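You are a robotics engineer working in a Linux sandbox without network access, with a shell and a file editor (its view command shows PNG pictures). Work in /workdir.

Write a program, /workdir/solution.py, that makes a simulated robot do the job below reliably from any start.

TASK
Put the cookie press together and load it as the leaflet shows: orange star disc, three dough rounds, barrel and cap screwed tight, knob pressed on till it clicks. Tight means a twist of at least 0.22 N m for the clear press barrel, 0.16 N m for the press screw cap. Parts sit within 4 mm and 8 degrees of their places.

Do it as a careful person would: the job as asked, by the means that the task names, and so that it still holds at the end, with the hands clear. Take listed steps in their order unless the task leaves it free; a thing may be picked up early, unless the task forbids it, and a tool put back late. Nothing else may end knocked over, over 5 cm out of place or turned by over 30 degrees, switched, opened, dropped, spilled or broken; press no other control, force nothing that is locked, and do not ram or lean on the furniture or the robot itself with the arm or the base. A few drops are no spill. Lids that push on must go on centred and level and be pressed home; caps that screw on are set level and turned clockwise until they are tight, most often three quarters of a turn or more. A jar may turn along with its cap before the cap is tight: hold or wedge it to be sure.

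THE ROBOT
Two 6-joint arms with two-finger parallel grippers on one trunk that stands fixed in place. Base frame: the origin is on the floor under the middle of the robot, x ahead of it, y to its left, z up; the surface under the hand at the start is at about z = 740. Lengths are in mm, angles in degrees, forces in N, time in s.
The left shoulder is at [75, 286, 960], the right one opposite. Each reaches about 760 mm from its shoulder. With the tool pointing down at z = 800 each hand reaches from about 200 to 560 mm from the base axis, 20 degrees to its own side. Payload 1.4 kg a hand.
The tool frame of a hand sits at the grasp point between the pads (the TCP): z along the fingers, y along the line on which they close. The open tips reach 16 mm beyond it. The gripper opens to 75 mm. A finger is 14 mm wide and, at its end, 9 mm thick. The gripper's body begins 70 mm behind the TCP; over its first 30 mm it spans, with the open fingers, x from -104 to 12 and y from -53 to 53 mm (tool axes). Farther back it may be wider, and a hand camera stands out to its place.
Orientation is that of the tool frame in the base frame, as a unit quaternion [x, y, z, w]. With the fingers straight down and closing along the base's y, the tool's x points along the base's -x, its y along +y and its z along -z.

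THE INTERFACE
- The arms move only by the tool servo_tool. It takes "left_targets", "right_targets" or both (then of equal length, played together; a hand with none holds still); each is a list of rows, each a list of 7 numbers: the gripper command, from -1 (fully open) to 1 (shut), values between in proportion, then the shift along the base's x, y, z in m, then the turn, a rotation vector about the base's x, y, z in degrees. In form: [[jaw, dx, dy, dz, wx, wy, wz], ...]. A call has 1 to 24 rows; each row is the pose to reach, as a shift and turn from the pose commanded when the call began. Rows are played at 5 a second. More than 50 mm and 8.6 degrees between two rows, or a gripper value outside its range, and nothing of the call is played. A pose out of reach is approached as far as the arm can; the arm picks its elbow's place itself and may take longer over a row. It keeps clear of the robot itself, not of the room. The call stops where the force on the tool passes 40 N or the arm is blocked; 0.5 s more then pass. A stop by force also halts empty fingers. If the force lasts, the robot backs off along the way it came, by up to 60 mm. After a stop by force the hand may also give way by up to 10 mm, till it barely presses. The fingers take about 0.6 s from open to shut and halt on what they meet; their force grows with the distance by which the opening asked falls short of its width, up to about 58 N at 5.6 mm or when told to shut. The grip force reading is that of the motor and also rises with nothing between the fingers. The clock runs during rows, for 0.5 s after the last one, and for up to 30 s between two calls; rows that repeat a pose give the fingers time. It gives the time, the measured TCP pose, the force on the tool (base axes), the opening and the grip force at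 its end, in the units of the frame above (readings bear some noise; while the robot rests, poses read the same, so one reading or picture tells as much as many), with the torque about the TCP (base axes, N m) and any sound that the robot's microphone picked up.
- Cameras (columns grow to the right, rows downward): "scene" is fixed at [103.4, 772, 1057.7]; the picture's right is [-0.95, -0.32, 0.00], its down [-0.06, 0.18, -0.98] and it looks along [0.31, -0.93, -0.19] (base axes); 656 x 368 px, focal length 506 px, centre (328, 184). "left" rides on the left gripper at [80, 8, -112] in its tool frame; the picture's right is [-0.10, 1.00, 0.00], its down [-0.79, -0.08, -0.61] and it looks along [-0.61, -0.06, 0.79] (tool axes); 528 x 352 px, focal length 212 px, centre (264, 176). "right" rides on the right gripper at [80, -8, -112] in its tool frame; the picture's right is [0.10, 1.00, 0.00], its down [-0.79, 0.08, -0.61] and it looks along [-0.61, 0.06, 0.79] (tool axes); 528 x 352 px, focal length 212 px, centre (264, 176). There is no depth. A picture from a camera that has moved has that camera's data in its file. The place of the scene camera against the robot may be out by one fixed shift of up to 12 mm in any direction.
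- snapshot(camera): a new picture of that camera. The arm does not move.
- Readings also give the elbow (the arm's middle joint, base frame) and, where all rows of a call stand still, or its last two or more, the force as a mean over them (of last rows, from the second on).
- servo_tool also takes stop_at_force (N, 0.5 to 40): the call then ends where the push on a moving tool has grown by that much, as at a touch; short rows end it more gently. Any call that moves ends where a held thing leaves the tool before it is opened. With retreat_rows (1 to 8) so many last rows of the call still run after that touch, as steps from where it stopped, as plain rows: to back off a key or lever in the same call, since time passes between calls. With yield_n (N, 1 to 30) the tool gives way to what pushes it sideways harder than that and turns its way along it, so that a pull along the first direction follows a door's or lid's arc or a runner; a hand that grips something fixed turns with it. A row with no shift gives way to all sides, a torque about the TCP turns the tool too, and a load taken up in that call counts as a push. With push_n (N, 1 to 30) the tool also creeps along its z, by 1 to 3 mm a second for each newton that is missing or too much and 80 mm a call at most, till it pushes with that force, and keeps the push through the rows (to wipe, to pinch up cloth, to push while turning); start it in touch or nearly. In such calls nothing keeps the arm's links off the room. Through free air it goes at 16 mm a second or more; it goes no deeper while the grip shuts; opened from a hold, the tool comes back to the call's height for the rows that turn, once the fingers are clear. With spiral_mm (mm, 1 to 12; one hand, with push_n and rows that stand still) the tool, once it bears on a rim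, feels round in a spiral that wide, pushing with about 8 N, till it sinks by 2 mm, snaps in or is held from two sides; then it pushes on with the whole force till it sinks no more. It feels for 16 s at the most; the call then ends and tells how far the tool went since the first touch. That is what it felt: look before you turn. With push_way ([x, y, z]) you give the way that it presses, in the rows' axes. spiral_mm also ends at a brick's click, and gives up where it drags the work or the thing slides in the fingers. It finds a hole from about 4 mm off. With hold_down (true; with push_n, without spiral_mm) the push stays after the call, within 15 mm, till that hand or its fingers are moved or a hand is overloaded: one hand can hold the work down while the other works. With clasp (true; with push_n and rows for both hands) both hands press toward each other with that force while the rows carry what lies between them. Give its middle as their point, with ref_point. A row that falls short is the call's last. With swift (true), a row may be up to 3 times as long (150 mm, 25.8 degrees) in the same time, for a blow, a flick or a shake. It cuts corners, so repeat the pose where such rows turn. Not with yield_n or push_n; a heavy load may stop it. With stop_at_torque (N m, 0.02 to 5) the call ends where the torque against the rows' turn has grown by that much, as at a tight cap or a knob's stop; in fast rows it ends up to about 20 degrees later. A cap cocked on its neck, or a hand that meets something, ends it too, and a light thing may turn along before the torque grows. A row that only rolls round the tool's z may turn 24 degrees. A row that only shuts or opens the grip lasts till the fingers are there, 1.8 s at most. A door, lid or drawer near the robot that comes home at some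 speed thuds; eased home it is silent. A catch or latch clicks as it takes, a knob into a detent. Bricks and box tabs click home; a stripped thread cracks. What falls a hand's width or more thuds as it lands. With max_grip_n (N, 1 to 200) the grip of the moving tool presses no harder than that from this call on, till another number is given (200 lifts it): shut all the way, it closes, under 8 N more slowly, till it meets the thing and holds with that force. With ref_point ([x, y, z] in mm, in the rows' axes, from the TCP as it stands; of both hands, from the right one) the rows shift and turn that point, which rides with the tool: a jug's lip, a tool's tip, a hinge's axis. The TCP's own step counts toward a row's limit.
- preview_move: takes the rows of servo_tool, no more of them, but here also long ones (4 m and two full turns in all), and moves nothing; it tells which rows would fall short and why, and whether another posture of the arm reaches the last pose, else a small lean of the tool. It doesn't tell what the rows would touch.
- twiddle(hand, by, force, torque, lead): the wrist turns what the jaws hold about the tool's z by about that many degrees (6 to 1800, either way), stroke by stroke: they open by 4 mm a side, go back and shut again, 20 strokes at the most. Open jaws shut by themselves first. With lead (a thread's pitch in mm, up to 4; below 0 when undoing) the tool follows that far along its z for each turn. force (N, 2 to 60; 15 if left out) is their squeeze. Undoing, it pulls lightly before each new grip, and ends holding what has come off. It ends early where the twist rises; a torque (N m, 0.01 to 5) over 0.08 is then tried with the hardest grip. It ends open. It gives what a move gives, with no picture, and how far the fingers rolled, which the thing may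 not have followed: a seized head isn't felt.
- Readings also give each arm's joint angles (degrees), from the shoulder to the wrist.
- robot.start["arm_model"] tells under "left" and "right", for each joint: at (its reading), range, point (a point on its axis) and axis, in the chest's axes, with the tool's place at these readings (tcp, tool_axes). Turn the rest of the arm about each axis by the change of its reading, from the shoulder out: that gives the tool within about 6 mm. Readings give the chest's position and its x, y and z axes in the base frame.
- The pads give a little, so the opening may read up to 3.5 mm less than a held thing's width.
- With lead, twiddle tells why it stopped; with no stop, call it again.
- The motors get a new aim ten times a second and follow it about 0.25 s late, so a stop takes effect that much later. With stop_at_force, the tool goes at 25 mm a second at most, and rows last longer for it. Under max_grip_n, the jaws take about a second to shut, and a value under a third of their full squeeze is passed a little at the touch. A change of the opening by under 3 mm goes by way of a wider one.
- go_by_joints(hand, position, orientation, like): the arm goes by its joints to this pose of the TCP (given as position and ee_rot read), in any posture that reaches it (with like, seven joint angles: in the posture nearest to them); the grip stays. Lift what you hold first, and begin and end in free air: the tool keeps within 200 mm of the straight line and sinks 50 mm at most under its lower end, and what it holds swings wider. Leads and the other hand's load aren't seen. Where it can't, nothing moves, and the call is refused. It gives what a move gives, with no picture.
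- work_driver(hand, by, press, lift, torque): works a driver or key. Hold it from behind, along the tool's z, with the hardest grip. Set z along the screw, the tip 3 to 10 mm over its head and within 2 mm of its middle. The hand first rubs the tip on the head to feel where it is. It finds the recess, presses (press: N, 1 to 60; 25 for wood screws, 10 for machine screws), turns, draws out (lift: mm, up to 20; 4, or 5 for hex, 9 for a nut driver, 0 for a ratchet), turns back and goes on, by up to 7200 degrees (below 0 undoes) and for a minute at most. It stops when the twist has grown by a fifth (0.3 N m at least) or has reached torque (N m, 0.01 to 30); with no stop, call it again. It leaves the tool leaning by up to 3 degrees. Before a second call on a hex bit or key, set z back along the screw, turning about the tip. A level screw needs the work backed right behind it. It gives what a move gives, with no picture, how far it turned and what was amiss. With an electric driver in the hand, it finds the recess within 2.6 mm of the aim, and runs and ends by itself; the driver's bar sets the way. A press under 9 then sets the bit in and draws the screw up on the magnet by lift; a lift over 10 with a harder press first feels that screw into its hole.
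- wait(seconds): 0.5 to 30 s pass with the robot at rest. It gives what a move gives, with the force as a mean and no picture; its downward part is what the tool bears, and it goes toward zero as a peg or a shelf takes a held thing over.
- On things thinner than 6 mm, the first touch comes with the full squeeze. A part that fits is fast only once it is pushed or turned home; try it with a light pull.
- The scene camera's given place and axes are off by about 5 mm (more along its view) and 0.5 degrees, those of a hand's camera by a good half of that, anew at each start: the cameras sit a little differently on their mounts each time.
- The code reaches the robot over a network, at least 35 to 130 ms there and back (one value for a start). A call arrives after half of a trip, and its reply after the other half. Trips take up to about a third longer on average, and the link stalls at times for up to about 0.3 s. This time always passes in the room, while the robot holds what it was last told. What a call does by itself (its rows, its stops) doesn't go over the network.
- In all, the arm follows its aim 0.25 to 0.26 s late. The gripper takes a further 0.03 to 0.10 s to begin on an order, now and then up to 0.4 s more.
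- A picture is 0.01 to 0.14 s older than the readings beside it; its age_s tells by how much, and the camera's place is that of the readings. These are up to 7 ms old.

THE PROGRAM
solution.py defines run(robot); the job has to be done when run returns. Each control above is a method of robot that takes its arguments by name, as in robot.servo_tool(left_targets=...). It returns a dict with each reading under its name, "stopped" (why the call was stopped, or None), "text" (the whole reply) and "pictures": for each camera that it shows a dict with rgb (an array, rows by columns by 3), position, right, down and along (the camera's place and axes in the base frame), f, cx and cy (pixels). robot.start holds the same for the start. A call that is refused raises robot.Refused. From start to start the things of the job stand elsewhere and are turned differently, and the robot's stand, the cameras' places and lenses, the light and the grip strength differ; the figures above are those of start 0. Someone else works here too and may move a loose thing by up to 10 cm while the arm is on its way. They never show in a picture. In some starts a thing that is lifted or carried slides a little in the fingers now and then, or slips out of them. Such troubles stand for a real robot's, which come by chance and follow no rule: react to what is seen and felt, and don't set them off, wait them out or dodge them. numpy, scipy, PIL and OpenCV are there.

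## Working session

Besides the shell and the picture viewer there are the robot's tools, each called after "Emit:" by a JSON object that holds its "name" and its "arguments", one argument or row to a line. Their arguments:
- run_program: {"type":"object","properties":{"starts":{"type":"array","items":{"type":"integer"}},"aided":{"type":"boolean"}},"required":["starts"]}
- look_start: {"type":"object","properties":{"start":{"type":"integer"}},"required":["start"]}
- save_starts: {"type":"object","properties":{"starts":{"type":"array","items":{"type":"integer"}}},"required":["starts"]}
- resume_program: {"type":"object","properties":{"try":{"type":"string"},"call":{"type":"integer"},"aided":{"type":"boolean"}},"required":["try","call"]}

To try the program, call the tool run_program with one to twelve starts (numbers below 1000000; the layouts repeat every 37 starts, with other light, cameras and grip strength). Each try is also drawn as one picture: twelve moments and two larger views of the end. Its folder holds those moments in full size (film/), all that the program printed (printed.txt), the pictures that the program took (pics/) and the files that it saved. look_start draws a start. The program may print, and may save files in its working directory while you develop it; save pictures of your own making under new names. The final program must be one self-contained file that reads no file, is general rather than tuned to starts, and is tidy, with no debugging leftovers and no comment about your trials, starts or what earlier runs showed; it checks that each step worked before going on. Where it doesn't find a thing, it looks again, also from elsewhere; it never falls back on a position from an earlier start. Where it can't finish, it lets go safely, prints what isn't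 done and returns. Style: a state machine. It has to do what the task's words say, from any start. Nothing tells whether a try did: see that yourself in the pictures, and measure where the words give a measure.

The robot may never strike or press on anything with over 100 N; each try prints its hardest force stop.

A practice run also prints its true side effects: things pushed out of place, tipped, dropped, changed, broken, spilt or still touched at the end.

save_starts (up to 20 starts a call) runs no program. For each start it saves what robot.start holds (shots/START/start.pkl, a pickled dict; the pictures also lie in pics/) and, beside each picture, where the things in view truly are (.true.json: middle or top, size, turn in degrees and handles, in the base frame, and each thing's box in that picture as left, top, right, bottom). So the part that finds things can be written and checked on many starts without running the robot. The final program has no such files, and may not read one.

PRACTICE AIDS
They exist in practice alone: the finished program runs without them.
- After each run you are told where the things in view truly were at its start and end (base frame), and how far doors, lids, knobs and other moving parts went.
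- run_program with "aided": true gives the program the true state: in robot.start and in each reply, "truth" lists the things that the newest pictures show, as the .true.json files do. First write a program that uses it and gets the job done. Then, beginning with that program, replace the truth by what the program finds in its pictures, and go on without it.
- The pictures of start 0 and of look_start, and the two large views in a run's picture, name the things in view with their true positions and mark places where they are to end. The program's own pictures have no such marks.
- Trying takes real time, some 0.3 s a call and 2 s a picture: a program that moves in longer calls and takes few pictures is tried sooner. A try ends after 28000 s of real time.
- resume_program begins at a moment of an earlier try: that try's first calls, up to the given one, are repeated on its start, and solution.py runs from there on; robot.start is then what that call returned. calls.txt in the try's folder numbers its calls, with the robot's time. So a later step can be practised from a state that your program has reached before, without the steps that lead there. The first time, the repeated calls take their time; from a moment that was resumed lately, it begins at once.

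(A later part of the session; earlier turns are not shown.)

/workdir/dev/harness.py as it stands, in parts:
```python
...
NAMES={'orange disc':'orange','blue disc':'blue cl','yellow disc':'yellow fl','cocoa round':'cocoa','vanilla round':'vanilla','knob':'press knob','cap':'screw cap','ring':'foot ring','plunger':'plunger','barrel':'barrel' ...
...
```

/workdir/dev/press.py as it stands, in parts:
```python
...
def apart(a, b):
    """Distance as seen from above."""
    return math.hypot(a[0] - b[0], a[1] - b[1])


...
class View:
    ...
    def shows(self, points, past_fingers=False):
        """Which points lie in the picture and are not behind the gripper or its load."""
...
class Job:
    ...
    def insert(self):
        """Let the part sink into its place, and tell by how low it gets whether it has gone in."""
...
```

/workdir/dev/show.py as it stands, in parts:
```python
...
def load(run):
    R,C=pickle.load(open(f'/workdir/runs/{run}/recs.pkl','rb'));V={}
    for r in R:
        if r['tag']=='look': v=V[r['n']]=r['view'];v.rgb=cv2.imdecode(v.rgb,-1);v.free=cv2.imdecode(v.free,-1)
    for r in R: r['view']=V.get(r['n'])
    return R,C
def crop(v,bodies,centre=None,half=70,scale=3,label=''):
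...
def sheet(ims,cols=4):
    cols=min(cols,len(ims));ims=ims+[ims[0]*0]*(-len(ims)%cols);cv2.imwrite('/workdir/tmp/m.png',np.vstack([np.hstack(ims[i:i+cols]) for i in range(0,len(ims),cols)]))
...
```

```bash
cd /workdir; cat dev/drops.py; for s in 0 1 5 6; do echo == $s; grep -v "^ *[0-9]* *servo" runs/059_start$s/log.txt | cut -c1-200 | head -70; done
```

```text
"""dev: topple parts on purpose, to have pictures of them"""
from harness import *
import harness
def topple(J,t,rng,total):
    P=J.planner;H=HANDLING[t.kind]
    def choose():
        for ps in ((-30,),(-20,),(-10,),PITCHES):
            g=cheapest([P.grip(h,t,H,dict.fromkeys(ps,0)) for h in J.hands])[1]
            if g: return g
    J.lift(t,J.take(t,choose));h=J.hand;p1=pitch_of(h.load);t.body=h.carried
    obst=P.obstacles();best=(math.inf,None)
    for place in itertools.islice(P.spots(t,h,h),4):
        for sw in rng.permutation(np.arange(-90,91,15)):
            axes=h.facing(place,sw,min(105,p1+total));b=h.load.placed(np.zeros(3),axes)
            low=min(b.circle(r,z,16)[:,2].min() for _,r,lo,hi in b.shape.solids for z in(lo,hi))
            for up in range(15,160,10):
                tcp=place-[b.middle[0],b.middle[1],low-up]
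                c=P.strain(h,[(tcp,axes)],75,obst,24)
                if c<20: best=cheapest([best,(up+rng.uniform(0,15),(tcp,axes))]);break
        if best[1]: break
    if not best[1]: J.set_down();return False
    J.travel(h,*best[1]);h.lost=h.carried;h.open();h.nudge(rest=8)
    log('DROPPED',t.kind.name,'tilt %.0f'%h.lost.tilt,h.lost.middle)
    return True
def collect(robot):
    S.f=open('log.txt','w');S.until=99;rb=Rec(robot);J=S.job=Job(rb)
    rng=np.random.default_rng(int(abs(robot.start['left_position'][0])*100))
    try:
        J.survey();J.main=J.hands[0]
        for kind,total in ((CAP,130),(RING,130),(KNOB,rng.choice([70,130])),(BARREL,70),(PLUNGER,90),(COCOA,88),(VANILLA,88)):
            try:
                t=next(t for t in J.world.things if t.kind is kind);S.state='drop'
                if not topple(J,t,rng,total): continue
                h=J.hand;J.carrying=None;h.withdraw(HOVER);lost=h.lost
                R=math.hypot(kind.shape.radius,kind.shape.height/2)
                blob=Kind('blob',Shape([(0,R,0,2*kind.shape.radius)],[(R,0)]),[]);u=Thing(blob,Body(blob.shape,[*lost.middle[:2],740]));J.world.things.append(u)
                for k in range(2):
                    S.state=f'fallen {kind.name} {k}';J.visit(u);tr=true_of(kind.name,u.body.middle)
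                    log('  FELL',kind.name,show(tr),'by %.0f'%apart(tr['centre'],lost.middle) if tr else '')
                    S.seen[-1][0].update(things=[(x.kind,x.body) for x in J.world.things],lost=lost)
                    if tr is None or apart(tr['centre'],u.body.foot)<15: break
                    u.body=Body(blob.shape,[*tr['centre'][:2],740])
            except Trouble as e:
                log('TROUBLE',e)
                if J.hand.load is None: J.hand.open(J.hand.width+26);J.hand.withdraw(HOVER);J.carrying=None
                else: J.set_down()
        S.state='scout'
        for h in J.hands:
            for v in J.scout(h): S.seen[-1][0].update(things=[(x.kind,x.body) for x in J.world.things])
        dump(J);log('END')
    except Exception: traceback.print_exc(file=S.f);S.f.flush();print(traceback.format_exc()[-600:])
    finally:
        for r,v,_ in S.seen:
            w=slim(v);w.rgb=cv2.imencode('.png',w.rgb)[1];w.free=cv2.imencode('.png',w.free)[1];S.recs.append(dict(r,view=w))
        pickle.dump((S.recs,S.calls),open('recs.pkl','wb'))
== 0
0 t0 SURVEY orange disc
32 t77   measure cap True q0.40 [ 536.3 -134.5  740. ] moved [-0.7 -1.3  0. ] true [539, -134, 748] y-99 T0 z740 
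34 t80   settle [-1.  -0.2  0.7] -> [-1.  -0.2  0.7] 0 calls
35 t82    . r {'max_grip_n': 40} tcp [ 533.2 -139.6  757.3] yaw60 F [-1.2 -1.3  0.4] Tz 0.01 w 56.1  
42 t95    . r {'push_n': 5.0} foot [ 528.5 -192.   772.8] yaw-93 F [-1.9  0.9  2.3] Tz 0.0 w 56.1  
43 t96    . r {'push_n': 5.0} foot [ 529.4 -190.9  772.9] yaw-93 F [-0.7  0.   2.5] Tz 0.04 w 56.1  
43 t96   SUNK cap to 32.9 want 0
49 t107   measure cap False q0.14 [ 530.4 -191.   769. ] moved [0. 0. 0.] true [518, -199, 768] y177 T90 z727 
49 t107 NO GRIP cap
55 t116 RECOVER orange disc
58 t122   EXAMINE cap q0.45 [ 518.6 -210.6  769. ] T90 h87 true [518, -199, 768] y177 T90 z727 26s
58 t122   TRACE cap True [ 518.3 -218.6  769. ] true [518, -199, 768] y177 T90 z727
60 t149   EXAMINE cap q0.29 [ 516.7 -198.1  769. ] T90 h87 true [518, -199, 768] y177 T90 z727 24s
60 t149   TRACE cap True [ 516.2 -206.1  769. ] true [518, -199, 768] y177 T90 z727
62 t177   measure ring True q0.49 [262.4  -4.3 740. ] moved [0.1 0.3 0. ] true [264, -4, 752] y-59 T0 z740 
62 t177 SET_UPRIGHT orange disc
64 t181   measure cap True q0.26 [ 516.  -208.1  769. ] moved [-0.3 -2.   0. ] true [518, -199, 768] y177 T90 z727 
70 t192   settle [-1.7 -1.2 -2.1] -> [-0.4 -0.1 -0.4] 4 calls
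71 t194    . r {'max_grip_n': 40} tcp [ 517.1 -195.1  777.8] yaw87 F [-0.8 -0.9 -0.1] Tz -0.01 w 55.1  
78 t209    . r {'push_n': 5.0} foot [ 522.6 -204.2  750.6] yaw57 F [-0.1 -0.1  0.1] Tz 0.01 w 55.1  
79 t210    . r {'push_n': 5.0} foot [ 525.9 -201.6  748.8] yaw57 F [-4.4  0.5  2.1] Tz -0.04 w 55.1  
80 t211    . r {'push_n': 5.0} foot [ 528.5 -201.   748.3] yaw57 F [-2.5  0.8  2.9] Tz -0.01 w 55.1  
80 t211   SUNK cap to 8.3 want 0
85 t219   EXAMINE cap q0.54 [ 527.6 -201.1  748. ] T180 h0 true [530, -203, 748] y-168 T180 z740 26s
85 t219   TRACE cap True [ 527.6 -201.1  756. ] true [530, -203, 748] y-168 T180 z740
85 t219 SET_UPRIGHT orange disc
87 t249   measure cap True q0.45 [ 527.8 -201.9  756. ] moved [ 0.1 -0.9  0. ] true [530, -203, 748] y-168 T180 z740 
91 t255   settle [1.2 1.4 0.5] -> [0.6 0.5 0.3] 2 calls
92 t257    . r {'max_grip_n': 40} tcp [ 525.8 -206.8  757.7] yaw60 F [-0.1 -0.1  0. ] Tz -0.02 w 55.5  
98 t267   LOAD [-6.6  0.9  8.9] d [-4.4  0.5  3.6] pitch -126.1 d3.9 w 55.5 true [524, -209, 802] y11 T90 z761
100 t270    . r {'push_n': 5.0} foot [ 528.6 -212.9  771. ] yaw-79 F [-1.1 -0.4  0.4] Tz 0.0 w 55.5  
101 t272    . r {'push_n': 5.0} foot [ 528.5 -212.5  764.9] yaw-79 F [ 0.3 -0.7  1.4] Tz 0.02 w 55.5  
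102 t273    . r {'push_n': 5.0} foot [ 529.4 -211.5  764.4] yaw-79 F [0.2 0.2 2.2] Tz -0.04 w 55.5  
102 t273   SUNK cap to 24.4 want 0
107 t283   EXAMINE cap q0.43 [ 518.1 -207.   769. ] T90 h101 true [521, -208, 769] y11 T90 z729 24s
107 t283   TRACE cap True [ 519.6 -214.8  769. ] true [521, -208, 769] y11 T90 z729
107 t283 SET_UPRIGHT orange disc
109 t312   measure cap True q0.42 [ 522.3 -217.1  769. ] moved [ 2.7 -2.3  0. ] true [521, -208, 769] y11 T90 z729 
111 t316   settle [ 0.6  0.7 -0.4] -> [ 0.6  0.7 -0.4] 0 calls
112 t318    . r {'max_grip_n': 40} tcp [ 519.1 -201.1  773.5] yaw-79 F [-0.4  0.7  0.6] Tz -0.06 w 57.0  
119 t329    . r {'push_n': 5.0} foot [ 525.3 -203.   746.2] yaw-78 F [-1.4  0.2  1.3] Tz 0.03 w 56.9  
120 t330    . r {'push_n': 5.0} foot [ 526.4 -202.7  745.8] yaw-78 F [-1.  -0.8  2.8] Tz 0.01 w 57.0  
120 t330   SUNK cap to 5.8 want 0
125 t339   EXAMINE cap q0.58 [ 524.5 -198.1  748. ] T0 h0 true [526, -200, 748] y-41 T0 z740 30s
125 t339   TRACE cap True [ 524.5 -198.1  740. ] true [526, -200, 748] y-41 T0 z740
125 t339 SET_UPRIGHT orange disc
125 t339 RESULT cap [526, -200, 748] y-41 T0 z740 False
127 t373   measure ring True q0.51 [261.1  -3.4 740. ] moved [-1.   1.4  0. ] true [264, -4, 752] y-59 T0 z740 
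129 t377   settle [0.  0.2 0.5] -> [0.  0.2 0.5] 0 calls
130 t378    . r {'max_grip_n': 40} tcp [260.   -8.4 759.2] yaw75 F [-0.2 -1.   1.3] Tz 0.02 w 55.4  
137 t390    . r {'push_n': 5.0} foot [322.4 -45.8 768.9] yaw-33 F [-0.3 -0.8 -0.5] Tz 0.02 w 55.4  
138 t392    . r {'push_n': 5.0} foot [322.1 -46.5 760.6] yaw-33 F [-0.9  0.5 -0.3] Tz 0.01 w 55.4  
138 t392   SUNK ring to 20.6 want 0
143 t399   measure ring True q0.38 [319.8 -47.4 769. ] moved [-3.2 -2.   0. ] true [332, -54, 769] y-123 T90 z728 
145 t404   measure ring True q0.40 [322.4 -49.1 769. ] moved [ 2.6 -1.7  0. ] true [332, -54, 769] y-123 T90 z728 
147 t408   settle [-0.7  0.5 -0.5] -> [-0.7  0.5 -0.5] 0 calls
148 t410    . r {'max_grip_n': 40} tcp [331.3 -54.1 775.7] yaw148 F [ 0.6  1.3 -0.1] Tz 0.01 w 56.2  
156 t426    . r {'push_n': 5.0} foot [341.5 -59.5 769.7] yaw-33 F [-0.3  0.8 -1.2] Tz 0.02 w 56.2  
157 t427    . r {'push_n': 5.0} foot [341.3 -58.8 768.8] yaw-33 F [-1.7 -0.2  2. ] Tz 0.0 w 56.2  
157 t427   SUNK ring to 28.8 want 0
162 t434   EXAMINE ring q0.34 [335.7 -44.7 769. ] T90 h-32 true [338, -46, 769] y56 T90 z731 21s
162 t434   TRACE ring True [325.9 -38.6 769. ] true [338, -46, 769] y56 T90 z731
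168 t463 RECOVER orange disc
171 t467   EXAMINE ring q0.40 [336.  -45.4 769. ] T90 h-33 true [338, -46, 769] y56 T90 z731 23s
171 t467   TRACE ring True [326.3 -39.2 769. ] true [338, -46, 769] y56 T90 z731
173 t492   EXAMINE ring q0.38 [335.9 -45.6 769. ] T90 h-33 true [338, -46, 769] y56 T90 z731 20s
173 t492   TRACE ring True [326.2 -39.4 769. ] true [338, -46, 769] y56 T90 z731
175 t513   measure ring True q0.36 [326.6 -40.1 769. ] moved [ 0.4 -0.7  0. ] true [338, -46, 769] y56 T90 z731 
175 t513 SET_UPRIGHT orange disc
177 t517   measure ring True q0.35 [327.1 -38.9 769. ] moved [0.5 1.2 0. ] true [338, -46, 769] y56 T90 z731 
== 1
0 t0 SURVEY orange disc
34 t83   measure cap True q0.38 [ 559.3 -142.6  740. ] moved [-1.1  0.1  0. ] true [554, -149, 748] y169 T0 z740 
39 t90   settle [-0.7 -1.8  2.6] -> [ 0.4  0.9 -0.6] 3 calls
40 t92    . l {'max_grip_n': 40} tcp [ 554.8 -139.3  757.6] yaw-30 F [ 2.1 -2.1  1.5] Tz 0.01 w 55.9  
49 t116    . l {'push_n': 5.0} foot [ 442.5 -100.8  771.8] yaw-152 F [-0.4  2.3  0.2] Tz -0.01 w 55.9  
50 t118    . l {'push_n': 5.0} foot [ 443.  -101.5  770.7] yaw-152 F [-2.1  3.8  3.5] Tz -0.02 w 55.9  
50 t118   SUNK cap to 30.7 want 0
58 t142   measure cap True q0.33 [ 443.7 -100.7  769. ] moved [0.2 1.8 0. ] true [430, -109, 769] y118 T90 z734 
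58 t142 NO GRIP cap
64 t150 RECOVER orange disc
67 t155   EXAMINE cap q0.42 [ 453.6 -136.1  769. ] T90 h-87 true [430, -109, 769] y118 T90 z734 25s
67 t155   TRACE cap True [ 453.2 -128.1  769. ] true [430, -109, 769] y118 T90 z734
69 t182   EXAMINE cap q0.38 [ 436.6 -105.2  769. ] T90 h28 true [430, -109, 769] y118 T90 z734 21s
69 t182   TRACE cap True [ 429.5 -109.   769. ] true [430, -109, 769] y118 T90 z734
71 t204   EXAMINE cap q0.55 [ 413.1 -137.5  769. ] T90 h91 true [430, -109, 769] y118 T90 z734 15s
71 t204   TRACE cap True [ 413.2 -145.5  769. ] true [430, -109, 769] y118 T90 z734
73 t221   EXAMINE cap q0.33 [ 523.9 -258.3  769. ] T90 h-112 true [430, -109, 769] y118 T90 z734 20s
73 t221   TRACE cap True [ 526.9 -250.9  769. ] true [430, -109, 769] y118 T90 z734
73 t221 TROUBLE the cap doesn't come to rest
73 t221 RECOVER orange disc
76 t245   EXAMINE cap q0.34 [ 512.9 -275.2  748. ] T180 h0 true [430, -109, 769] y118 T90 z734 17s
76 t245   TRACE cap True [ 512.9 -275.2  756. ] true [430, -109, 769] y118 T90 z734
78 t265   EXAMINE cap q0.33 [ 521.1 -288.9  769. ] T90 h-42 true [430, -109, 769] y118 T90 z734 20s
78 t265   TRACE cap True [ 515.1 -283.6  769. ] true [430, -109, 769] y118 T90 z734
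81 t291   EXAMINE cap q0.23 [ 485.4 -271.1  769. ] T90 h-0 true [430, -109, 769] y118 T90 z734 22s
81 t291   TRACE cap False [ 515.1 -283.6  769. ] true [430, -109, 769] y118 T90 z734
85 t318   EXAMINE cap q0.36 [ 500.8 -278.8  769. ] T90 h-7 true [430, -109, 769] y118 T90 z734 16s
85 t318   TRACE cap True [ 492.8 -277.8  769. ] true [430, -109, 769] y118 T90 z734
87 t337   EXAMINE cap q0.25 [ 497.9 -269.4  769. ] T90 h142 true [430, -109, 769] y118 T90 z734 21s
87 t337   TRACE cap True [ 504.1 -274.4  769. ] true [430, -109, 769] y118 T90 z734
89 t363   measure ring True q0.45 [349.7 -50.9 740.1] moved [-2.7  5.8  0. ] true [343, -53, 752] y25 T0 z740 
89 t363 SET_UPRIGHT orange disc
91 t368   measure cap False q0.02 [ 504.1 -274.4  769. ] moved [0. 0. 0.] true [430, -109, 769] y118 T90 z734 
91 t368   EXAMINE cap q0.25 [ 503.5 -262.6  748. ] T180 h0 true [430, -109, 769] y118 T90 z734 24s
91 t368   TRACE cap False [ 504.1 -274.4  769. ] true [430, -109, 769] y118 T90 z734
95 t398   EXAMINE cap q0.63 [ 492.4 -301.2  769. ] T90 h90 true [430, -109, 769] y118 T90 z734 15s
95 t398   TRACE cap True [ 492.5 -309.2  769. ] true [430, -109, 769] y118 T90 z734
95 t398 TROUBLE there is no way to take the cap
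95 t398 RECOVER orange disc
98 t418   EXAMINE cap q0.31 [ 522.5 -284.7  769. ] T90 h-43 true [430, -109, 769] y118 T90 z734 13s
98 t418   TRACE cap True [ 516.6 -279.2  769. ] true [430, -109, 769] y118 T90 z734
100 t435   EXAMINE cap q0.23 [ 483.8 -280.1  769. ] T90 h26 true [430, -109, 769] y118 T90 z734 17s
100 t435   TRACE cap False [ 516.6 -279.2  769. ] true [430, -109, 769] y118 T90 z734
104 t457   EXAMINE cap q0.37 [ 505.7 -268.5  748. ] T180 h0 true [430, -109, 769] y118 T90 z734 16s
104 t457   TRACE cap True [ 505.7 -268.5  756. ] true [430, -109, 769] y118 T90 z734
106 t476   EXAMINE cap q0.29 [ 502.7 -259.   769. ] T90 h103 true [430, -109, 769] y118 T90 z734 20s
106 t476   TRACE cap True [ 504.5 -266.8  769. ] true [430, -109, 769] y118 T90 z734
108 t501   measure ring True q0.47 [349.1 -49.7 740. ] moved [0.3 0.  0. ] true [343, -53, 752] y25 T0 z740 
108 t501 SET_UPRIGHT orange disc
110 t506   measure cap False q0.15 [ 504.5 -266.8  769. ] moved [0. 0. 0.] true [430, -109, 769] y118 T90 z734 
110 t506   EXAMINE cap q0.34 [ 515.6 -276.7  748. ] T180 h0 true [430, -109, 769] y118 T90 z734 18s
110 t506   TRACE cap True [ 515.6 -276.7  756. ] true [430, -109, 769] y118 T90 z734
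113 t534   measure cap False q0.22 [ 515.6 -276.7  756. ] moved [0. 0. 0.] true [430, -109, 769] y118 T90 z734 
113 t534   EXAMINE cap q0.40 [ 477.6 -195.7  769. ] T90 h180 true [430, -109, 769] y118 T90 z734 21s
113 t534   TRACE cap True [ 485.6 -195.7  769. ] true [430, -109, 769] y118 T90 z734
116 t562   measure cap False q0.03 [ 485.6 -195.7  769. ] moved [0. 0. 0.] true [430, -109, 769] y118 T90 z734 
116 t562   EXAMINE cap q0.22 [ 474.6 -247.2  769. ] T90 h82 true [430, -109, 769] y118 T90 z734 25s
116 t562   TRACE cap False [ 485.6 -195.7  769. ] true [430, -109, 769] y118 T90 z734
120 t592   EXAMINE cap q0.35 [ 501.8 -275.7  769. ] T90 h-5 true [430, -109, 769] y118 T90 z734 16s
120 t592   TRACE cap True [ 493.8 -275.   769. ] true [430, -109, 769] y118 T90 z734
122 t611   measure cap False q0.13 [ 493.8 -275.   769. ] moved [0. 0. 0.] true [430, -109, 769] y118 T90 z734 
122 t611   EXAMINE cap q0.41 [ 514.9 -240.4  769. ] T90 h98 true [430, -109, 769] y118 T90 z734 23s
122 t611   TRACE cap True [ 516.  -248.3  769. ] true [430, -109, 769] y118 T90 z734
125 t641   measure cap False q0.02 [ 516.  -248.3  769. ] moved [0. 0. 0.] true [430, -109, 769] y118 T90 z734 
125 t641   EXAMINE cap q0.35 [ 475.  -227.2  769. ] T90 h88 true [430, -109, 769] y118 T90 z734 20s
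125 t641   TRACE cap True [ 474.7 -235.2  769. ] true [430, -109, 769] y118 T90 z734
127 t664   measure cap True q0.39 [ 470.  -235.3  769. ] moved [-4.7 -0.1  0. ] true [430, -109, 769] y118 T90 z734 
129 t668 TROUBLE the fingers met something on their way to the cap
129 t668 RECOVER orange disc
132 t676   EXAMINE cap q0.31 [ 513.6 -253.5  769. ] T90 h66 true [430, -109, 768] y118 T90 z732 20s
== 5
0 t0 SURVEY orange disc
32 t76   measure cap True q0.35 [ 607.4 -174.9  740. ] moved [-0.9  0.7  0. ] true [611, -176, 748] y-164 T0 z740 
34 t80   settle [-1.3 -0.3 -0.9] -> [-1.3 -0.3 -0.9] 0 calls
35 t82    . r {'max_grip_n': 40} tcp [ 603.5 -170.9  756. ] yaw-45 F [-6.7 -2.3  1.8] Tz -0.05 w 57.2  
44 t104    . r {'push_n': 5.0} foot [ 601.6 -211.8  773.7] yaw115 F [0.1 0.3 0.3] Tz 0.02 w 57.2  
45 t105    . r {'push_n': 5.0} foot [ 602.6 -211.1  768. ] yaw115 F [-2.5 -0.7 -0.2] Tz 0.01 w 57.2  
46 t106    . r {'push_n': 5.0} foot [ 603.2 -212.3  767.4] yaw115 F [-7.5 -2.9  3.4] Tz -0.02 w 57.2  
46 t106   SUNK cap to 27.4 want 0
55 t131   measure cap True q0.29 [ 600. -216.  769.] moved [-3.9 -4.   0. ] true [600, -208, 769] y25 T90 z728 
55 t131 NO GRIP cap
61 t140 RECOVER orange disc
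64 t145   EXAMINE cap q0.28 [ 596.2 -208.6  769. ] T90 h115 true [600, -208, 769] y25 T90 z728 20s
64 t145   TRACE cap True [ 599.7 -215.8  769. ] true [600, -208, 769] y25 T90 z728
66 t167   EXAMINE cap q0.36 [ 595.5 -209.2  769. ] T90 h-64 true [600, -208, 769] y25 T90 z728 24s
66 t167   TRACE cap True [ 592. -202.  769.] true [600, -208, 769] y25 T90 z728
68 t195   measure ring True q0.46 [431.9 -35.5 740. ] moved [ 0.  -0.2  0. ] true [434, -35, 752] y62 T0 z740 
68 t195 SET_UPRIGHT orange disc
71 t204   measure cap False q0.11 [ 592. -202.  769.] moved [0. 0. 0.] true [600, -208, 769] y25 T90 z728 
71 t204   EXAMINE cap q0.35 [ 596.9 -205.1  769. ] T90 h114 true [600, -208, 769] y25 T90 z728 17s
71 t204   TRACE cap True [ 600.2 -212.4  769. ] true [600, -208, 769] y25 T90 z728
78 t248 TROUBLE Error TypeError("'NoneType' object is not subscriptable")
Traceback (most recent call last):
  File "/workdir/dev/harness.py", line 86, in f
    try: return old(J)
                ~~~^^^
  File "/workdir/dev/press.py", line 1983, in set_upright
    self.lift(thing, self.take(thing, lambda: self.righting(thing, thing.body)[1]))
                     ~~~~~~~~~^^^^^^^^^^^^^^^^^^^^^^^^^^^^^^^^^^^^^^^^^^^^^^^^^^^^
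  File "/workdir/dev/press.py", line 1548, in take
    grip = self.approach(thing, choose)
  File "/workdir/dev/press.py", line 1540, in approach
    if self.confirm(hand.look(), thing):
                    ~~~~~~~~~^^
  File "/workdir/dev/harness.py", line 32, in <lambda>
    old=getattr(cls,name);new=lambda *a,**k:f(old,*a,**k);new.__name__=new.__qualname__=name;setattr(cls,name,new)
                                            ~^^^^^^^^^^^^
  File "/workdir/dev/harness.py", line 57, in _
    v=old(H);S.seen.append((dict(tag='look',n=S.n,state=S.state,done=S.job.done,truth=S.truth,press=S.job.press and (S.job.press.kind,S.job.press.body)),v,v.load))
  File "/workdir/dev/press.py", line 989, in look
    view = View(self, self.link.robot.snapshot(camera=self.name)["pictures"][self.name])
  File "/workdir/dev/press.py", line 409, in __init__
    self.locate()
    ~~~~~~~~~~~^^
  File "/workdir/dev/press.py", line 422, in locate
    self.tcp, self.tool = self.hand.arm.true_pose(self.q)
                          ~~~~~~~~~~~~~~~~~~~~~~~^^^^^^^^
  File "/workdir/dev/press.py", line 117, in true_pose
    _, axes, (shoulder, elbow, wrist, knuckle) = self.chain(q)
                                                 ~~~~~~~~~~^^^
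  File "/workdir/dev/press.py", line 83, in chain
    plane = about(2, -s * q[0])
                          ~^^^
TypeError: 'NoneType' object is not subscriptable
78 t248 RECOVER orange disc
83 t266   EXAMINE cap q0.35 [ 596.  -208.5  769. ] T90 h-64 true [600, -208, 769] y25 T90 z728 17s
83 t266   TRACE cap True [ 592.5 -201.3  769. ] true [600, -208, 769] y25 T90 z728
85 t287   measure ring True q0.43 [431.5 -36.3 740. ] moved [-0.4 -0.8  0. ] true [434, -35, 752] y62 T0 z740 
85 t287 SET_UPRIGHT orange disc
89 t299   measure cap True q0.33 [ 595.5 -202.8  769. ] moved [ 3.1 -1.5  0. ] true [600, -208, 769] y25 T90 z728 
91 t305   settle [ 0.5 -0.3  0.4] -> [ 0.5 -0.3  0.4] 0 calls
92 t307    . r {'max_grip_n': 40} tcp [ 598.8 -210.2  773.8] yaw116 F [-0.8 -0.3 -0.3] Tz 0.01 w 55.8  
102 t336    . r {'push_n': 5.0} foot [ 557.2 -225.7  769.6] yaw-96 F [0.5 0.4 0.3] Tz 0.03 w 55.7  
103 t337    . r {'push_n': 5.0} foot [ 557.  -226.   768.2] yaw-96 F [-3.1  0.7  2.8] Tz 0.01 w 55.7  
103 t337   SUNK cap to 28.2 want 0
109 t349   EXAMINE cap q0.34 [ 412.9 -268.6  769. ] T90 h92 true [533, -216, 769] y175 T90 z735 23s
109 t349   TRACE cap True [ 413.2 -276.6  769. ] true [533, -216, 769] y175 T90 z735
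111 t377   EXAMINE cap q0.29 [ 532.1 -225.7  769. ] T90 h103 true [533, -216, 769] y175 T90 z735 18s
111 t377   TRACE cap True [ 533.9 -233.5  769. ] true [533, -216, 769] y175 T90 z735
113 t398   EXAMINE cap q0.32 [ 532.4 -216.3  769. ] T90 h-95 true [533, -216, 769] y175 T90 z735 20s
113 t398   TRACE cap True [ 533.2 -208.3  769. ] true [533, -216, 769] y175 T90 z735
== 6
0 t0 SURVEY orange disc
32 t76   measure cap True q0.36 [ 550.7 -109.2  739.9] moved [-1.9 -0.9  0. ] true [548, -107, 748] y85 T0 z740 
34 t80   settle [0.6 0.3 0.9] -> [0.6 0.3 0.9] 0 calls
35 t81    . r {'max_grip_n': 40} tcp [ 545.5 -108.8  758.1] yaw0 F [-0.2  0.7 -0.1] Tz -0.04 w 57.0  
42 t93    . r {'push_n': 5.0} foot [ 270.8 -225.8  775.4] yaw35 F [-1.7 -1.   3.1] Tz -0.04 w 57.0  
43 t94    . r {'push_n': 5.0} foot [ 270.8 -225.8  775.4] yaw35 F [-0.8 -0.8  3.8] Tz 0.0 w 57.0  
43 t94   SUNK cap to 35.4 want 0
48 t102   measure cap True q0.38 [ 273.1 -229.6  769. ] moved [ 2.  -3.3  0. ] true [275, -224, 769] y125 T90 z740 
48 t102 NO GRIP cap
54 t110 RECOVER orange disc
57 t115   EXAMINE cap q0.38 [ 279.8 -225.8  769. ] T90 h35 true [275, -224, 769] y125 T90 z740 25s
57 t115   TRACE cap True [ 273.2 -230.3  769. ] true [275, -224, 769] y125 T90 z740
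59 t142   EXAMINE cap q0.20 [ 285.6 -209.   748. ] T0 h0 true [275, -224, 769] y125 T90 z740 23s
59 t142   TRACE cap False [ 273.2 -230.3  769. ] true [275, -224, 769] y125 T90 z740
63 t169   EXAMINE cap q0.31 [ 543.3 -202.2  769. ] T90 h110 true [275, -224, 769] y125 T90 z740 9s
63 t169   TRACE cap True [ 546.  -209.7  769. ] true [275, -224, 769] y125 T90 z740
65 t182   EXAMINE cap q0.34 [ 547.5 -231.3  769. ] T90 h-32 true [275, -224, 769] y125 T90 z740 19s
65 t182   TRACE cap True [ 540.7 -227.   769. ] true [275, -224, 769] y125 T90 z740
67 t206   EXAMINE cap q0.54 [ 555.3 -211.2  769. ] T90 h-122 true [275, -224, 769] y125 T90 z740 20s
67 t206   TRACE cap True [ 559.5 -204.4  769. ] true [275, -224, 769] y125 T90 z740
67 t206 TROUBLE the cap doesn't come to rest
67 t206 RECOVER orange disc
70 t232   EXAMINE cap q0.36 [ 529.2 -204.1  769. ] T90 h-43 true [275, -224, 769] y125 T90 z740 18s
70 t232   TRACE cap True [ 523.4 -198.7  769. ] true [275, -224, 769] y125 T90 z740
72 t254   EXAMINE cap q0.24 [447.4 -84.1 769. ] T90 h-45 true [275, -224, 769] y125 T90 z740 15s
72 t254   TRACE cap False [ 523.4 -198.7  769. ] true [275, -224, 769] y125 T90 z740
76 t275   EXAMINE cap q0.32 [ 529.6 -219.8  748. ] T180 h0 true [275, -224, 769] y125 T90 z740 10s
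76 t275   TRACE cap True [ 529.6 -219.8  756. ] true [275, -224, 769] y125 T90 z740
78 t289   EXAMINE cap q0.36 [ 530.5 -234.   769. ] T90 h-93 true [275, -224, 769] y125 T90 z740 22s
78 t289   TRACE cap True [ 531. -226.  769.] true [275, -224, 769] y125 T90 z740
80 t315   measure ring True q0.48 [421. -42. 740.] moved [ 0.2 -0.1  0. ] true [416, -41, 752] y37 T0 z740 
80 t315 SET_UPRIGHT orange disc
83 t323   measure cap False q0.02 [ 531. -226.  769.] moved [0. 0. 0.] true [275, -224, 769] y125 T90 z740 
83 t323   EXAMINE cap q0.41 [ 684.7 -222.4  769. ] T90 h92 true [275, -224, 769] y125 T90 z740 24s
83 t323   TRACE cap True [ 685.  -230.4  769. ] true [275, -224, 769] y125 T90 z740
83 t323 TROUBLE there is no way to take the cap
83 t323 RECOVER orange disc
85 t350   EXAMINE cap q0.34 [ 673.  -224.3  769. ] T90 h96 true [275, -224, 769] y125 T90 z740 21s
85 t350   TRACE cap True [ 673.8 -232.2  769. ] true [275, -224, 769] y125 T90 z740
88 t379   measure ring True q0.47 [420.8 -41.7 740. ] moved [-0.1  0.2  0. ] true [416, -41, 752] y37 T0 z740 
88 t379 SET_UPRIGHT orange disc
88 t379 TROUBLE there is no way to take the cap
88 t379 RECOVER orange disc
91 t386   EXAMINE cap q0.27 [ 648.1 -235.1  769. ] T90 h97 true [275, -224, 769] y125 T90 z740 20s
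91 t386   TRACE cap True [ 649.1 -243.1  769. ] true [275, -224, 769] y125 T90 z740
93 t408   EXAMINE cap q0.32 [ 672.6 -216.2  769. ] T90 h-85 true [275, -224, 769] y125 T90 z740 13s
93 t408   TRACE cap True [ 671.9 -208.2  769. ] true [275, -224, 769] y125 T90 z740
95 t423   EXAMINE cap q0.24 [ 682.1 -114.9  769. ] T90 h130 true [275, -224, 769] y125 T90 z740 13s
95 t423   TRACE cap False [ 671.9 -208.2  769. ] true [275, -224, 769] y125 T90 z740
99 t441   EXAMINE cap q0.34 [ 546.1 -203.   769. ] T90 h107 true [275, -224, 769] y125 T90 z740 13s
99 t441   TRACE cap True [ 548.5 -210.7  769. ] true [275, -224, 769] y125 T90 z740
101 t458   EXAMINE cap q0.35 [ 487.7 -169.1  769. ] T90 h-179 true [275, -224, 769] y125 T90 z740 17s
101 t458   TRACE cap True [ 495.7 -168.9  769. ] true [275, -224, 769] y125 T90 z740
101 t458 TROUBLE the cap doesn't come to rest
101 t458 RECOVER orange disc
104 t481   EXAMINE cap q0.40 [ 546.6 -204.4  769. ] T90 h70 true [275, -224, 769] y125 T90 z740 17s
104 t481   TRACE cap True [ 543.9 -211.9  769. ] true [275, -224, 769] y125 T90 z740
106 t502   EXAMINE cap q0.34 [ 541.1 -236.7  769. ] T90 h-51 true [275, -224, 769] y125 T90 z740 22s
106 t502   TRACE cap True [ 536.  -230.5  769. ] true [275, -224, 769] y125 T90 z740
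109 t531   EXAMINE cap q0.29 [ 675.6 -227.7  769. ] T90 h-98 true [275, -224, 769] y125 T90 z740 22s
109 t531   TRACE cap True [ 676.7 -219.8  769. ] true [275, -224, 769] y125 T90 z740
111 t558   EXAMINE cap q0.23 [ 678.5 -203.1  769. ] T90 h-79 true [275, -224, 769] y125 T90 z740 21s
111 t558   TRACE cap False [ 676.7 -219.8  769. ] true [275, -224, 769] y125 T90 z740
115 t585   EXAMINE cap q0.30 [ 547.4 -202.7  769. ] T90 h105 true [275, -224, 769] y125 T90 z740 11s
115 t585   TRACE cap True [ 549.4 -210.5  769. ] true [275, -224, 769] y125 T90 z740
115 t585 TROUBLE the cap doesn't come to rest
115 t585 RECOVER orange disc
118 t602   EXAMINE cap q0.34 [ 488.2 -167.6  769. ] T90 h-179 true [275, -224, 769] y125 T90 z740 22s
118 t602   TRACE cap True [ 496.2 -167.4  769. ] true [275, -224, 769] y125 T90 z740
120 t629   EXAMINE cap q0.36 [ 540.9 -202.7  769. ] T90 h70 true [275, -224, 769] y125 T90 z740 23s
```

```bash
cd /workdir; cat > dev/tfall.py <<'E'
"""dataset of views of fallen parts"""
import sys,pickle; sys.path.insert(0,'/workdir/dev')
from show import *
from harness import NAMES
def truth_of(r,kind,near):
    T=[t for t in r['truth'] if NAMES[kind.name] in t['name']]
    return min(T,key=lambda t:apart(t['centre'],near)) if T else None
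def data():
    out=[]
    for run in ['054_start0','054_start1','054_start30','054_start32','054_start5','054_start6','059_start0','059_start1','059_start5','059_start6']:
        R,C=load(run)
        for r in R:
            if r['tag']=='look' and 'things' in r:
                r['run']=run;out.append(r)
    return out
if __name__=='__main__':
    D=data()
    from collections import Counter
    print(Counter((r['run'],r['state'][:14],r.get('kind') and r['kind'].name) for r in D))
    print(D[0]['truth'][:3])
    print([ (t['name'],t['centre'],t.get('size')) for t in D[-1]['truth']])
E
python3 dev/tfall.py; python3 dev/show.py full 059_start1 67 69 71 73 059_start6 57 59 63 67
```

```text
Counter({('059_start6', 'recover', 'cap'): 34, ('059_start5', 'recover', 'barrel'): 32, ('059_start1', 'recover', 'cap'): 28, ('059_start0', 'set_upright', 'ring'): 17, ('059_start1', 'set_upright', 'cap'): 15, ('054_start0', 'scout', None): 14, ('054_start30', 'scout', None): 14, ('054_start5', 'scout', None): 14, ('054_start6', 'scout', None): 14, ('054_start32', 'scout', None): 13, ('059_start0', 'recover', 'ring'): 10, ('059_start0', 'drop', 'ring'): 5, ('059_start5', 'set_upright', 'cap'): 5, ('059_start0', 'drop', 'cap'): 4, ('059_start1', 'drop', 'cap'): 4, ('059_start5', 'drop', 'cap'): 4, ('059_start5', 'drop', 'cocoa round'): 4, ('059_start5', 'drop', 'barrel'): 4, ('059_start6', 'drop', 'cap'): 4, ('059_start0', 'set_upright', 'cap'): 3, ('059_start5', 'recover', 'cap'): 3, ('059_start5', 'recover', 'ring'): 3, ('054_start0', 'fallen cocoa r', None): 2, ('054_start0', 'fallen vanilla', None): 2, ('054_start30', 'fallen plunger', None): 2, ('054_start30', 'fallen cocoa r', None): 2, ('054_start30', 'fallen vanilla', None): 2, ('054_start32', 'fallen barrel ', None): 2, ('054_start32',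 'fallen plunger', None): 2, ('054_start32', 'fallen cocoa r', None): 2, ('054_start32', 'fallen vanilla', None): 2, ('054_start5', 'fallen barrel ', None): 2, ('054_start5', 'fallen vanilla', None): 2, ('054_start6', 'fallen barrel ', None): 2, ('054_start6', 'fallen plunger', None): 2, ('054_start6', 'fallen cocoa r', None): 2, ('059_start0', 'recover', 'cap'): 2, ('059_start5', 'recover', 'cocoa round'): 2, ('054_start0', 'fallen knob 0', None): 1, ('054_start0', 'fallen knob 1', None): 1, ('054_start0', 'fallen barrel ', None): 1, ('054_start30', 'fallen knob 0', None): 1, ('054_start30', 'fallen knob 1', None): 1, ('054_start30', 'fallen barrel ', None): 1, ('054_start5', 'fallen cocoa r', None): 1, ('059_start5', 'set_upright', 'cocoa round'): 1, ('059_start5', 'set_upright', 'barrel'): 1, ('059_start6', 'set_upright', 'cap'): 1})
[{'name': 'press foot ring', 'centre': [460.0, 188.0, 752.0], 'size': [58.0, 58.0, 24.0], 'yaw': 87.0, 'tilt': 0, 'foot_top_z': [740.0, 764.0]}, {'name': 'orange star disc', 'centre': [335.0, 92.0, 760.0], 'size': [48.0, 48.0, 5.0], 'yaw': -90.0, 'tilt': 0, 'foot_top_z': [758.0, 763.0]}, {'name': 'cocoa dough round', 'centre': [421.0, -8.0, 752.0], 'size': [40.0, 40.0, 24.0], 'yaw': 149.0, 'tilt': 0, 'foot_top_z': [740.0, 764.0]}]
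[('press foot ring', [416.0, -41.0, 752.0], [58.0, 58.0, 24.0]), ('orange star disc', [368.0, 114.0, 760.0], [48.0, 48.0, 5.0]), ('cocoa dough round', [293.0, -53.0, 752.0], [40.0, 40.0, 24.0]), ('vanilla dough round', [432.0, -221.0, 752.0], [40.0, 40.0, 24.0]), ('cocoa dough round', [339.0, 219.0, 752.0], [40.0, 40.0, 24.0]), ('press plunger', [499.0, 13.0, 785.0], [41.0, 41.0, 90.0]), ('clear press barrel', [534.0, -218.0, 787.0], [48.0, 48.0, 95.0]), ('press screw cap', [275.0, -224.0, 769.0], [58.0, 58.0, 17.0]), ('red press knob', [594.0, 198.0, 754.0], [36.0, 36.0, 28.0]), ('small white board', [363.0, -136.0, 743.0], [75.0, 220.0, 6.0]), ('brown carton', [288.0, 364.0, 754.0], [40.0, 72.0, 28.0]), ('leaflet', [758.0, -17.0, 873.0], [420.0, 193.0, 265.0]), ('pink cookie mailer right inner wall', [350.0, 473.0, 741.0], None), ('yellow carton', [398.0, 364.0, 754.0], [40.0, 72.0, 28.0]), ('pink cookie mailer right wall top', [350.0, 504.0, 741.0], None), ('clear square lid', [333.0, -422.0, 760.0], [169.0, 169.0, 40.0])]
```

View /workdir/tmp/m.png

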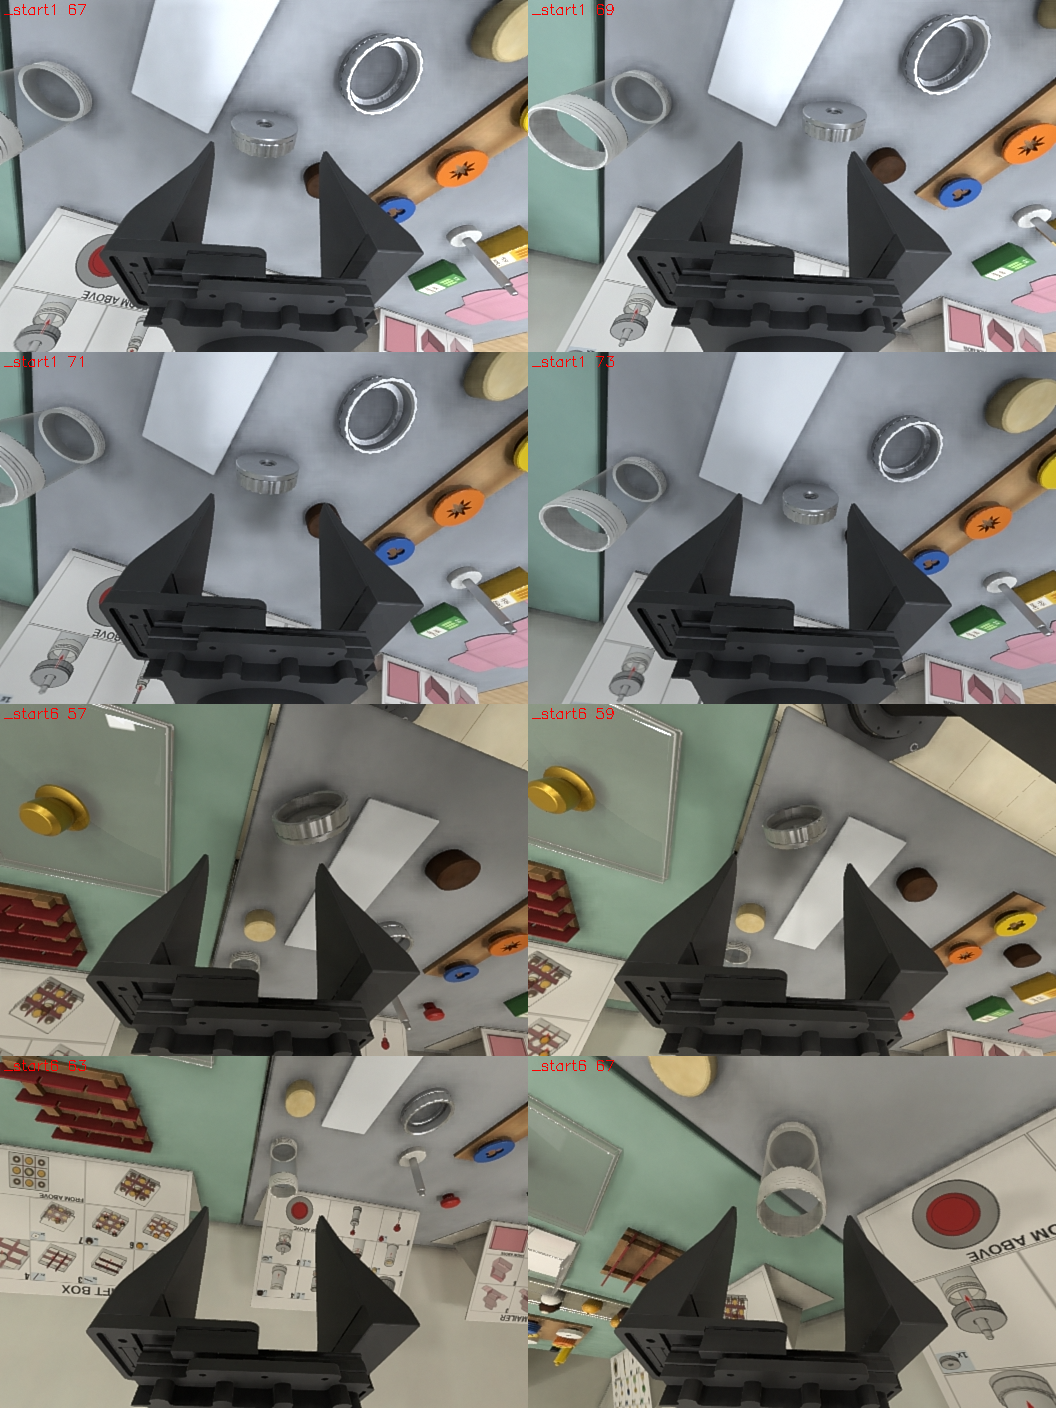

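```bash
cd /workdir; cat > dev/tfall2.py <<'E'
from tfall import *
from collections import defaultdict
D=data()
KINDS={NAMES[k.name]:k for k in (COCOA,VANILLA,KNOB,CAP,RING,PLUNGER,BARREL)}
inst=defaultdict(list)
for r in D:
    v=r['view']
    for t in r['truth']:
        k=next((k for n,k in KINDS.items() if n in t['name']),None)
        if k is None or v.load is not None: continue
        if t['tilt']>30 or (r.get('kind') is k and apart(t['centre'],r['prior'].middle)<30) or r['state'].startswith('fallen '+k.name):
            c=np.array(t['centre'])
            if v.shows(c[None])[0]:
                inst[(r['run'],k.name,tuple(int(x) for x in t['centre']),t['tilt'],int(t['yaw']))].append((r['n'],int(np.linalg.norm(c-v.eye))))
for k,v in inst.items(): print(k,len(v),[f'{n}:{d}' for n,d in sorted(v,key=lambda e:e[1])[:7]])
E
cd dev; python3 tfall2.py
```

```text
('054_start0', 'knob', (391, 327, 754), 180, 143) 9 ['90:199', '88:224', '167:236', '165:270', '181:357', '169:377', '179:435']
('054_start0', 'barrel', (335, -64, 767), 86, 171) 12 ['107:196', '197:277', '195:288', '189:328', '193:336', '181:359', '175:378']
('054_start0', 'cocoa round', (522, 305, 752), 180, -37) 11 ['167:188', '147:195', '165:202', '149:204', '171:384', '195:423', '169:447']
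('054_start0', 'vanilla round', (551, 261, 752), 180, -115) 12 ['165:200', '167:200', '171:406', '195:416', '175:429', '181:449', '177:463']
('054_start30', 'knob', (604, 182, 754), 180, -57) 14 ['75:189', '127:255', '175:417', '160:443', '108:445', '110:455', '152:460']
('054_start30', 'barrel', (526, 243, 764), 90, -20) 14 ['91:206', '129:214', '127:262', '152:383', '175:384', '156:402', '162:420']
('054_start30', 'plunger', (498, -165, 753), 102, -76) 15 ['108:187', '110:196', '145:282', '167:371', '160:375', '171:383', '129:385']
('054_start30', 'cocoa round', (496, 121, 752), 180, -51) 14 ['129:201', '127:202', '154:303', '175:334', '160:356', '156:390', '162:401']
('054_start30', 'vanilla round', (311, -151, 752), 180, 175) 9 ['147:194', '145:195', '177:274', '169:323', '173:332', '175:341', '165:377']
('054_start32', 'barrel', (413, -64, 764), 90, -91) 14 ['110:197', '108:204', '185:289', '194:302', '196:327', '200:327', '192:356']
('054_start32', 'plunger', (488, -259, 753), 102, -86) 10 ['130:187', '132:196', '150:219', '171:337', '169:340', '192:355', '190:428']
('054_start32', 'cocoa round', (504, -161, 752), 180, -15) 12 ['152:196', '150:209', '169:340', '185:373', '192:376', '196:389', '200:403']
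('054_start32', 'cocoa round', (257, -27, 752), 0, 66) 1 ['152:364']
('054_start32', 'vanilla round', (274, -125, 752), 180, -162) 8 ['169:197', '171:198', '200:263', '198:329', '194:351', '190:384', '181:422']
('054_start5', 'barrel', (316, 13, 764), 90, -35) 13 ['97:195', '95:202', '181:266', '183:295', '168:305', '177:316', '150:326']
('054_start5', 'cocoa round', (516, -218, 760), 90, -35) 10 ['134:200', '173:371', '166:400', '177:403', '183:419', '179:435', '171:444']
('054_start5', 'vanilla round', (289, -193, 752), 180, 129) 9 ['152:200', '150:202', '183:281', '175:334', '179:337', '171:364', '181:374']
('054_start6', 'barrel', (525, -191, 764), 90, 28) 12 ['111:191', '113:191', '189:371', '181:391', '193:394', '199:412', '195:431']
('054_start6', 'plunger', (416, 247, 753), 102, -130) 12 ['132:202', '130:203', '173:332', '197:343', '183:346', '179:383', '181:385']
('054_start6', 'cocoa round', (317, -198, 752), 180, 85) 8 ['148:191', '150:196', '199:286', '195:341', '187:360', '197:370', '177:482']
('054_start6', 'cocoa round', (339, 219, 752), 0, 18) 1 ['150:499']
('059_start0', 'cap', (518, -199, 768), 90, 177) 5 ['58:187', '60:205', '49:210', '53:371', '51:436']
('059_start0', 'cap', (530, -203, 748), 180, -168) 1 ['85:211']
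('059_start0', 'cap', (521, -208, 769), 90, 11) 1 ['107:189']
('059_start0', 'cap', (526, -200, 748), 0, -41) 1 ['125:211']
('059_start0', 'ring', (332, -54, 769), 90, -123) 1 ['143:212']
('059_start0', 'ring', (338, -46, 769), 90, 56) 5 ['171:186', '162:198', '173:209', '168:334', '164:417']
('059_start0', 'ring', (340, -47, 752), 180, 154) 1 ['195:214']
('059_start0', 'ring', (332, -54, 769), 90, 56) 1 ['217:197']
('059_start0', 'ring', (338, -49, 752), 180, 154) 1 ['236:213']
('059_start0', 'ring', (327, -65, 769), 90, 56) 2 ['257:194', '259:209']
('059_start0', 'ring', (340, -48, 753), 177, -179) 1 ['279:212']
('059_start0', 'ring', (331, -56, 769), 90, 56) 3 ['387:194', '299:196', '390:214']
('059_start0', 'ring', (342, -45, 752), 180, -172) 1 ['319:211']
('059_start0', 'ring', (327, -62, 768), 90, 58) 1 ['339:195']
('059_start0', 'ring', (338, -49, 752), 180, -153) 2 ['362:212', '365:214']
('059_start0', 'ring', (342, -46, 752), 180, -147) 2 ['412:212', '415:214']
('059_start0', 'ring', (332, -56, 769), 90, 57) 2 ['438:194', '441:214']
('059_start0', 'ring', (339, -49, 752), 180, -146) 2 ['462:211', '465:214']
('059_start0', 'ring', (339, -48, 769), 90, 56) 2 ['487:198', '490:217']
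('059_start0', 'ring', (340, -49, 752), 180, 152) 2 ['513:214', '516:214']
('059_start0', 'ring', (331, -57, 769), 90, 56) 2 ['538:197', '541:216']
('059_start1', 'cap', (430, -109, 769), 90, 118) 14 ['116:166', '67:186', '71:200', '69:203', '58:205', '73:219', '64:272']
('059_start1', 'cap', (430, -109, 768), 90, 118) 8 ['161:162', '147:237', '151:289', '145:296', '136:302', '171:339', '165:348']
('059_start1', 'cap', (387, -113, 748), 180, 158) 4 ['181:235', '182:235', '186:238', '190:238']
('059_start5', 'cap', (600, -208, 769), 90, 25) 7 ['71:175', '64:189', '66:204', '55:206', '83:209', '59:427', '57:494']
('059_start5', 'cap', (533, -216, 769), 90, 175) 3 ['109:200', '113:208', '111:281']
('059_start5', 'cap', (568, -216, 748), 0, -96) 1 ['133:216']
('059_start5', 'ring', (533, -62, 752), 0, 61) 1 ['153:212']
('059_start5', 'cocoa round', (428, 33, 760), 90, 145) 6 ['189:203', '191:206', '180:210', '186:348', '184:422', '182:489']
('059_start5', 'cocoa round', (436, 37, 752), 180, 89) 36 ['216:212', '307:291', '270:293', '321:294', '237:295', '256:295', '291:295']
('059_start5', 'barrel', (315, 9, 764), 90, -170) 25 ['280:239', '307:240', '237:242', '256:242', '270:242', '321:242', '291:244']
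('059_start5', 'barrel', (304, -48, 787), 0, 35) 1 ['349:240']
('059_start6', 'cap', (275, -224, 769), 90, 125) 6 ['57:176', '59:200', '48:201', '50:331', '85:340', '72:357']
```

```bash
cd /workdir/dev; cat >> tfall2.py <<'E'
if __name__=='__main__':
    ims=[]
    byn={(r['run'],r['n']):r for r in D}
    seen=set()
    for k,vs in inst.items():
        if 'round' in k[1] and k[3]!=90: continue
        if (k[0],k[1],k[3]//20) in seen: continue
        seen.add((k[0],k[1],k[3]//20))
        for n,d in sorted(vs,key=lambda e:e[1])[:2]:
            ims.append(crop(byn[k[0],n]['view'],[],np.array(k[2],float),half=65,scale=1.7,label=f'{k[0][-7:]} {n} {k[1][:4]} T{k[3]}'))
    sheet(ims,8)
E
sed -i 's/^for k,v in inst.items(): print/if 0: print/' tfall2.py; python3 tfall2.py
```

```text
(no output)
```

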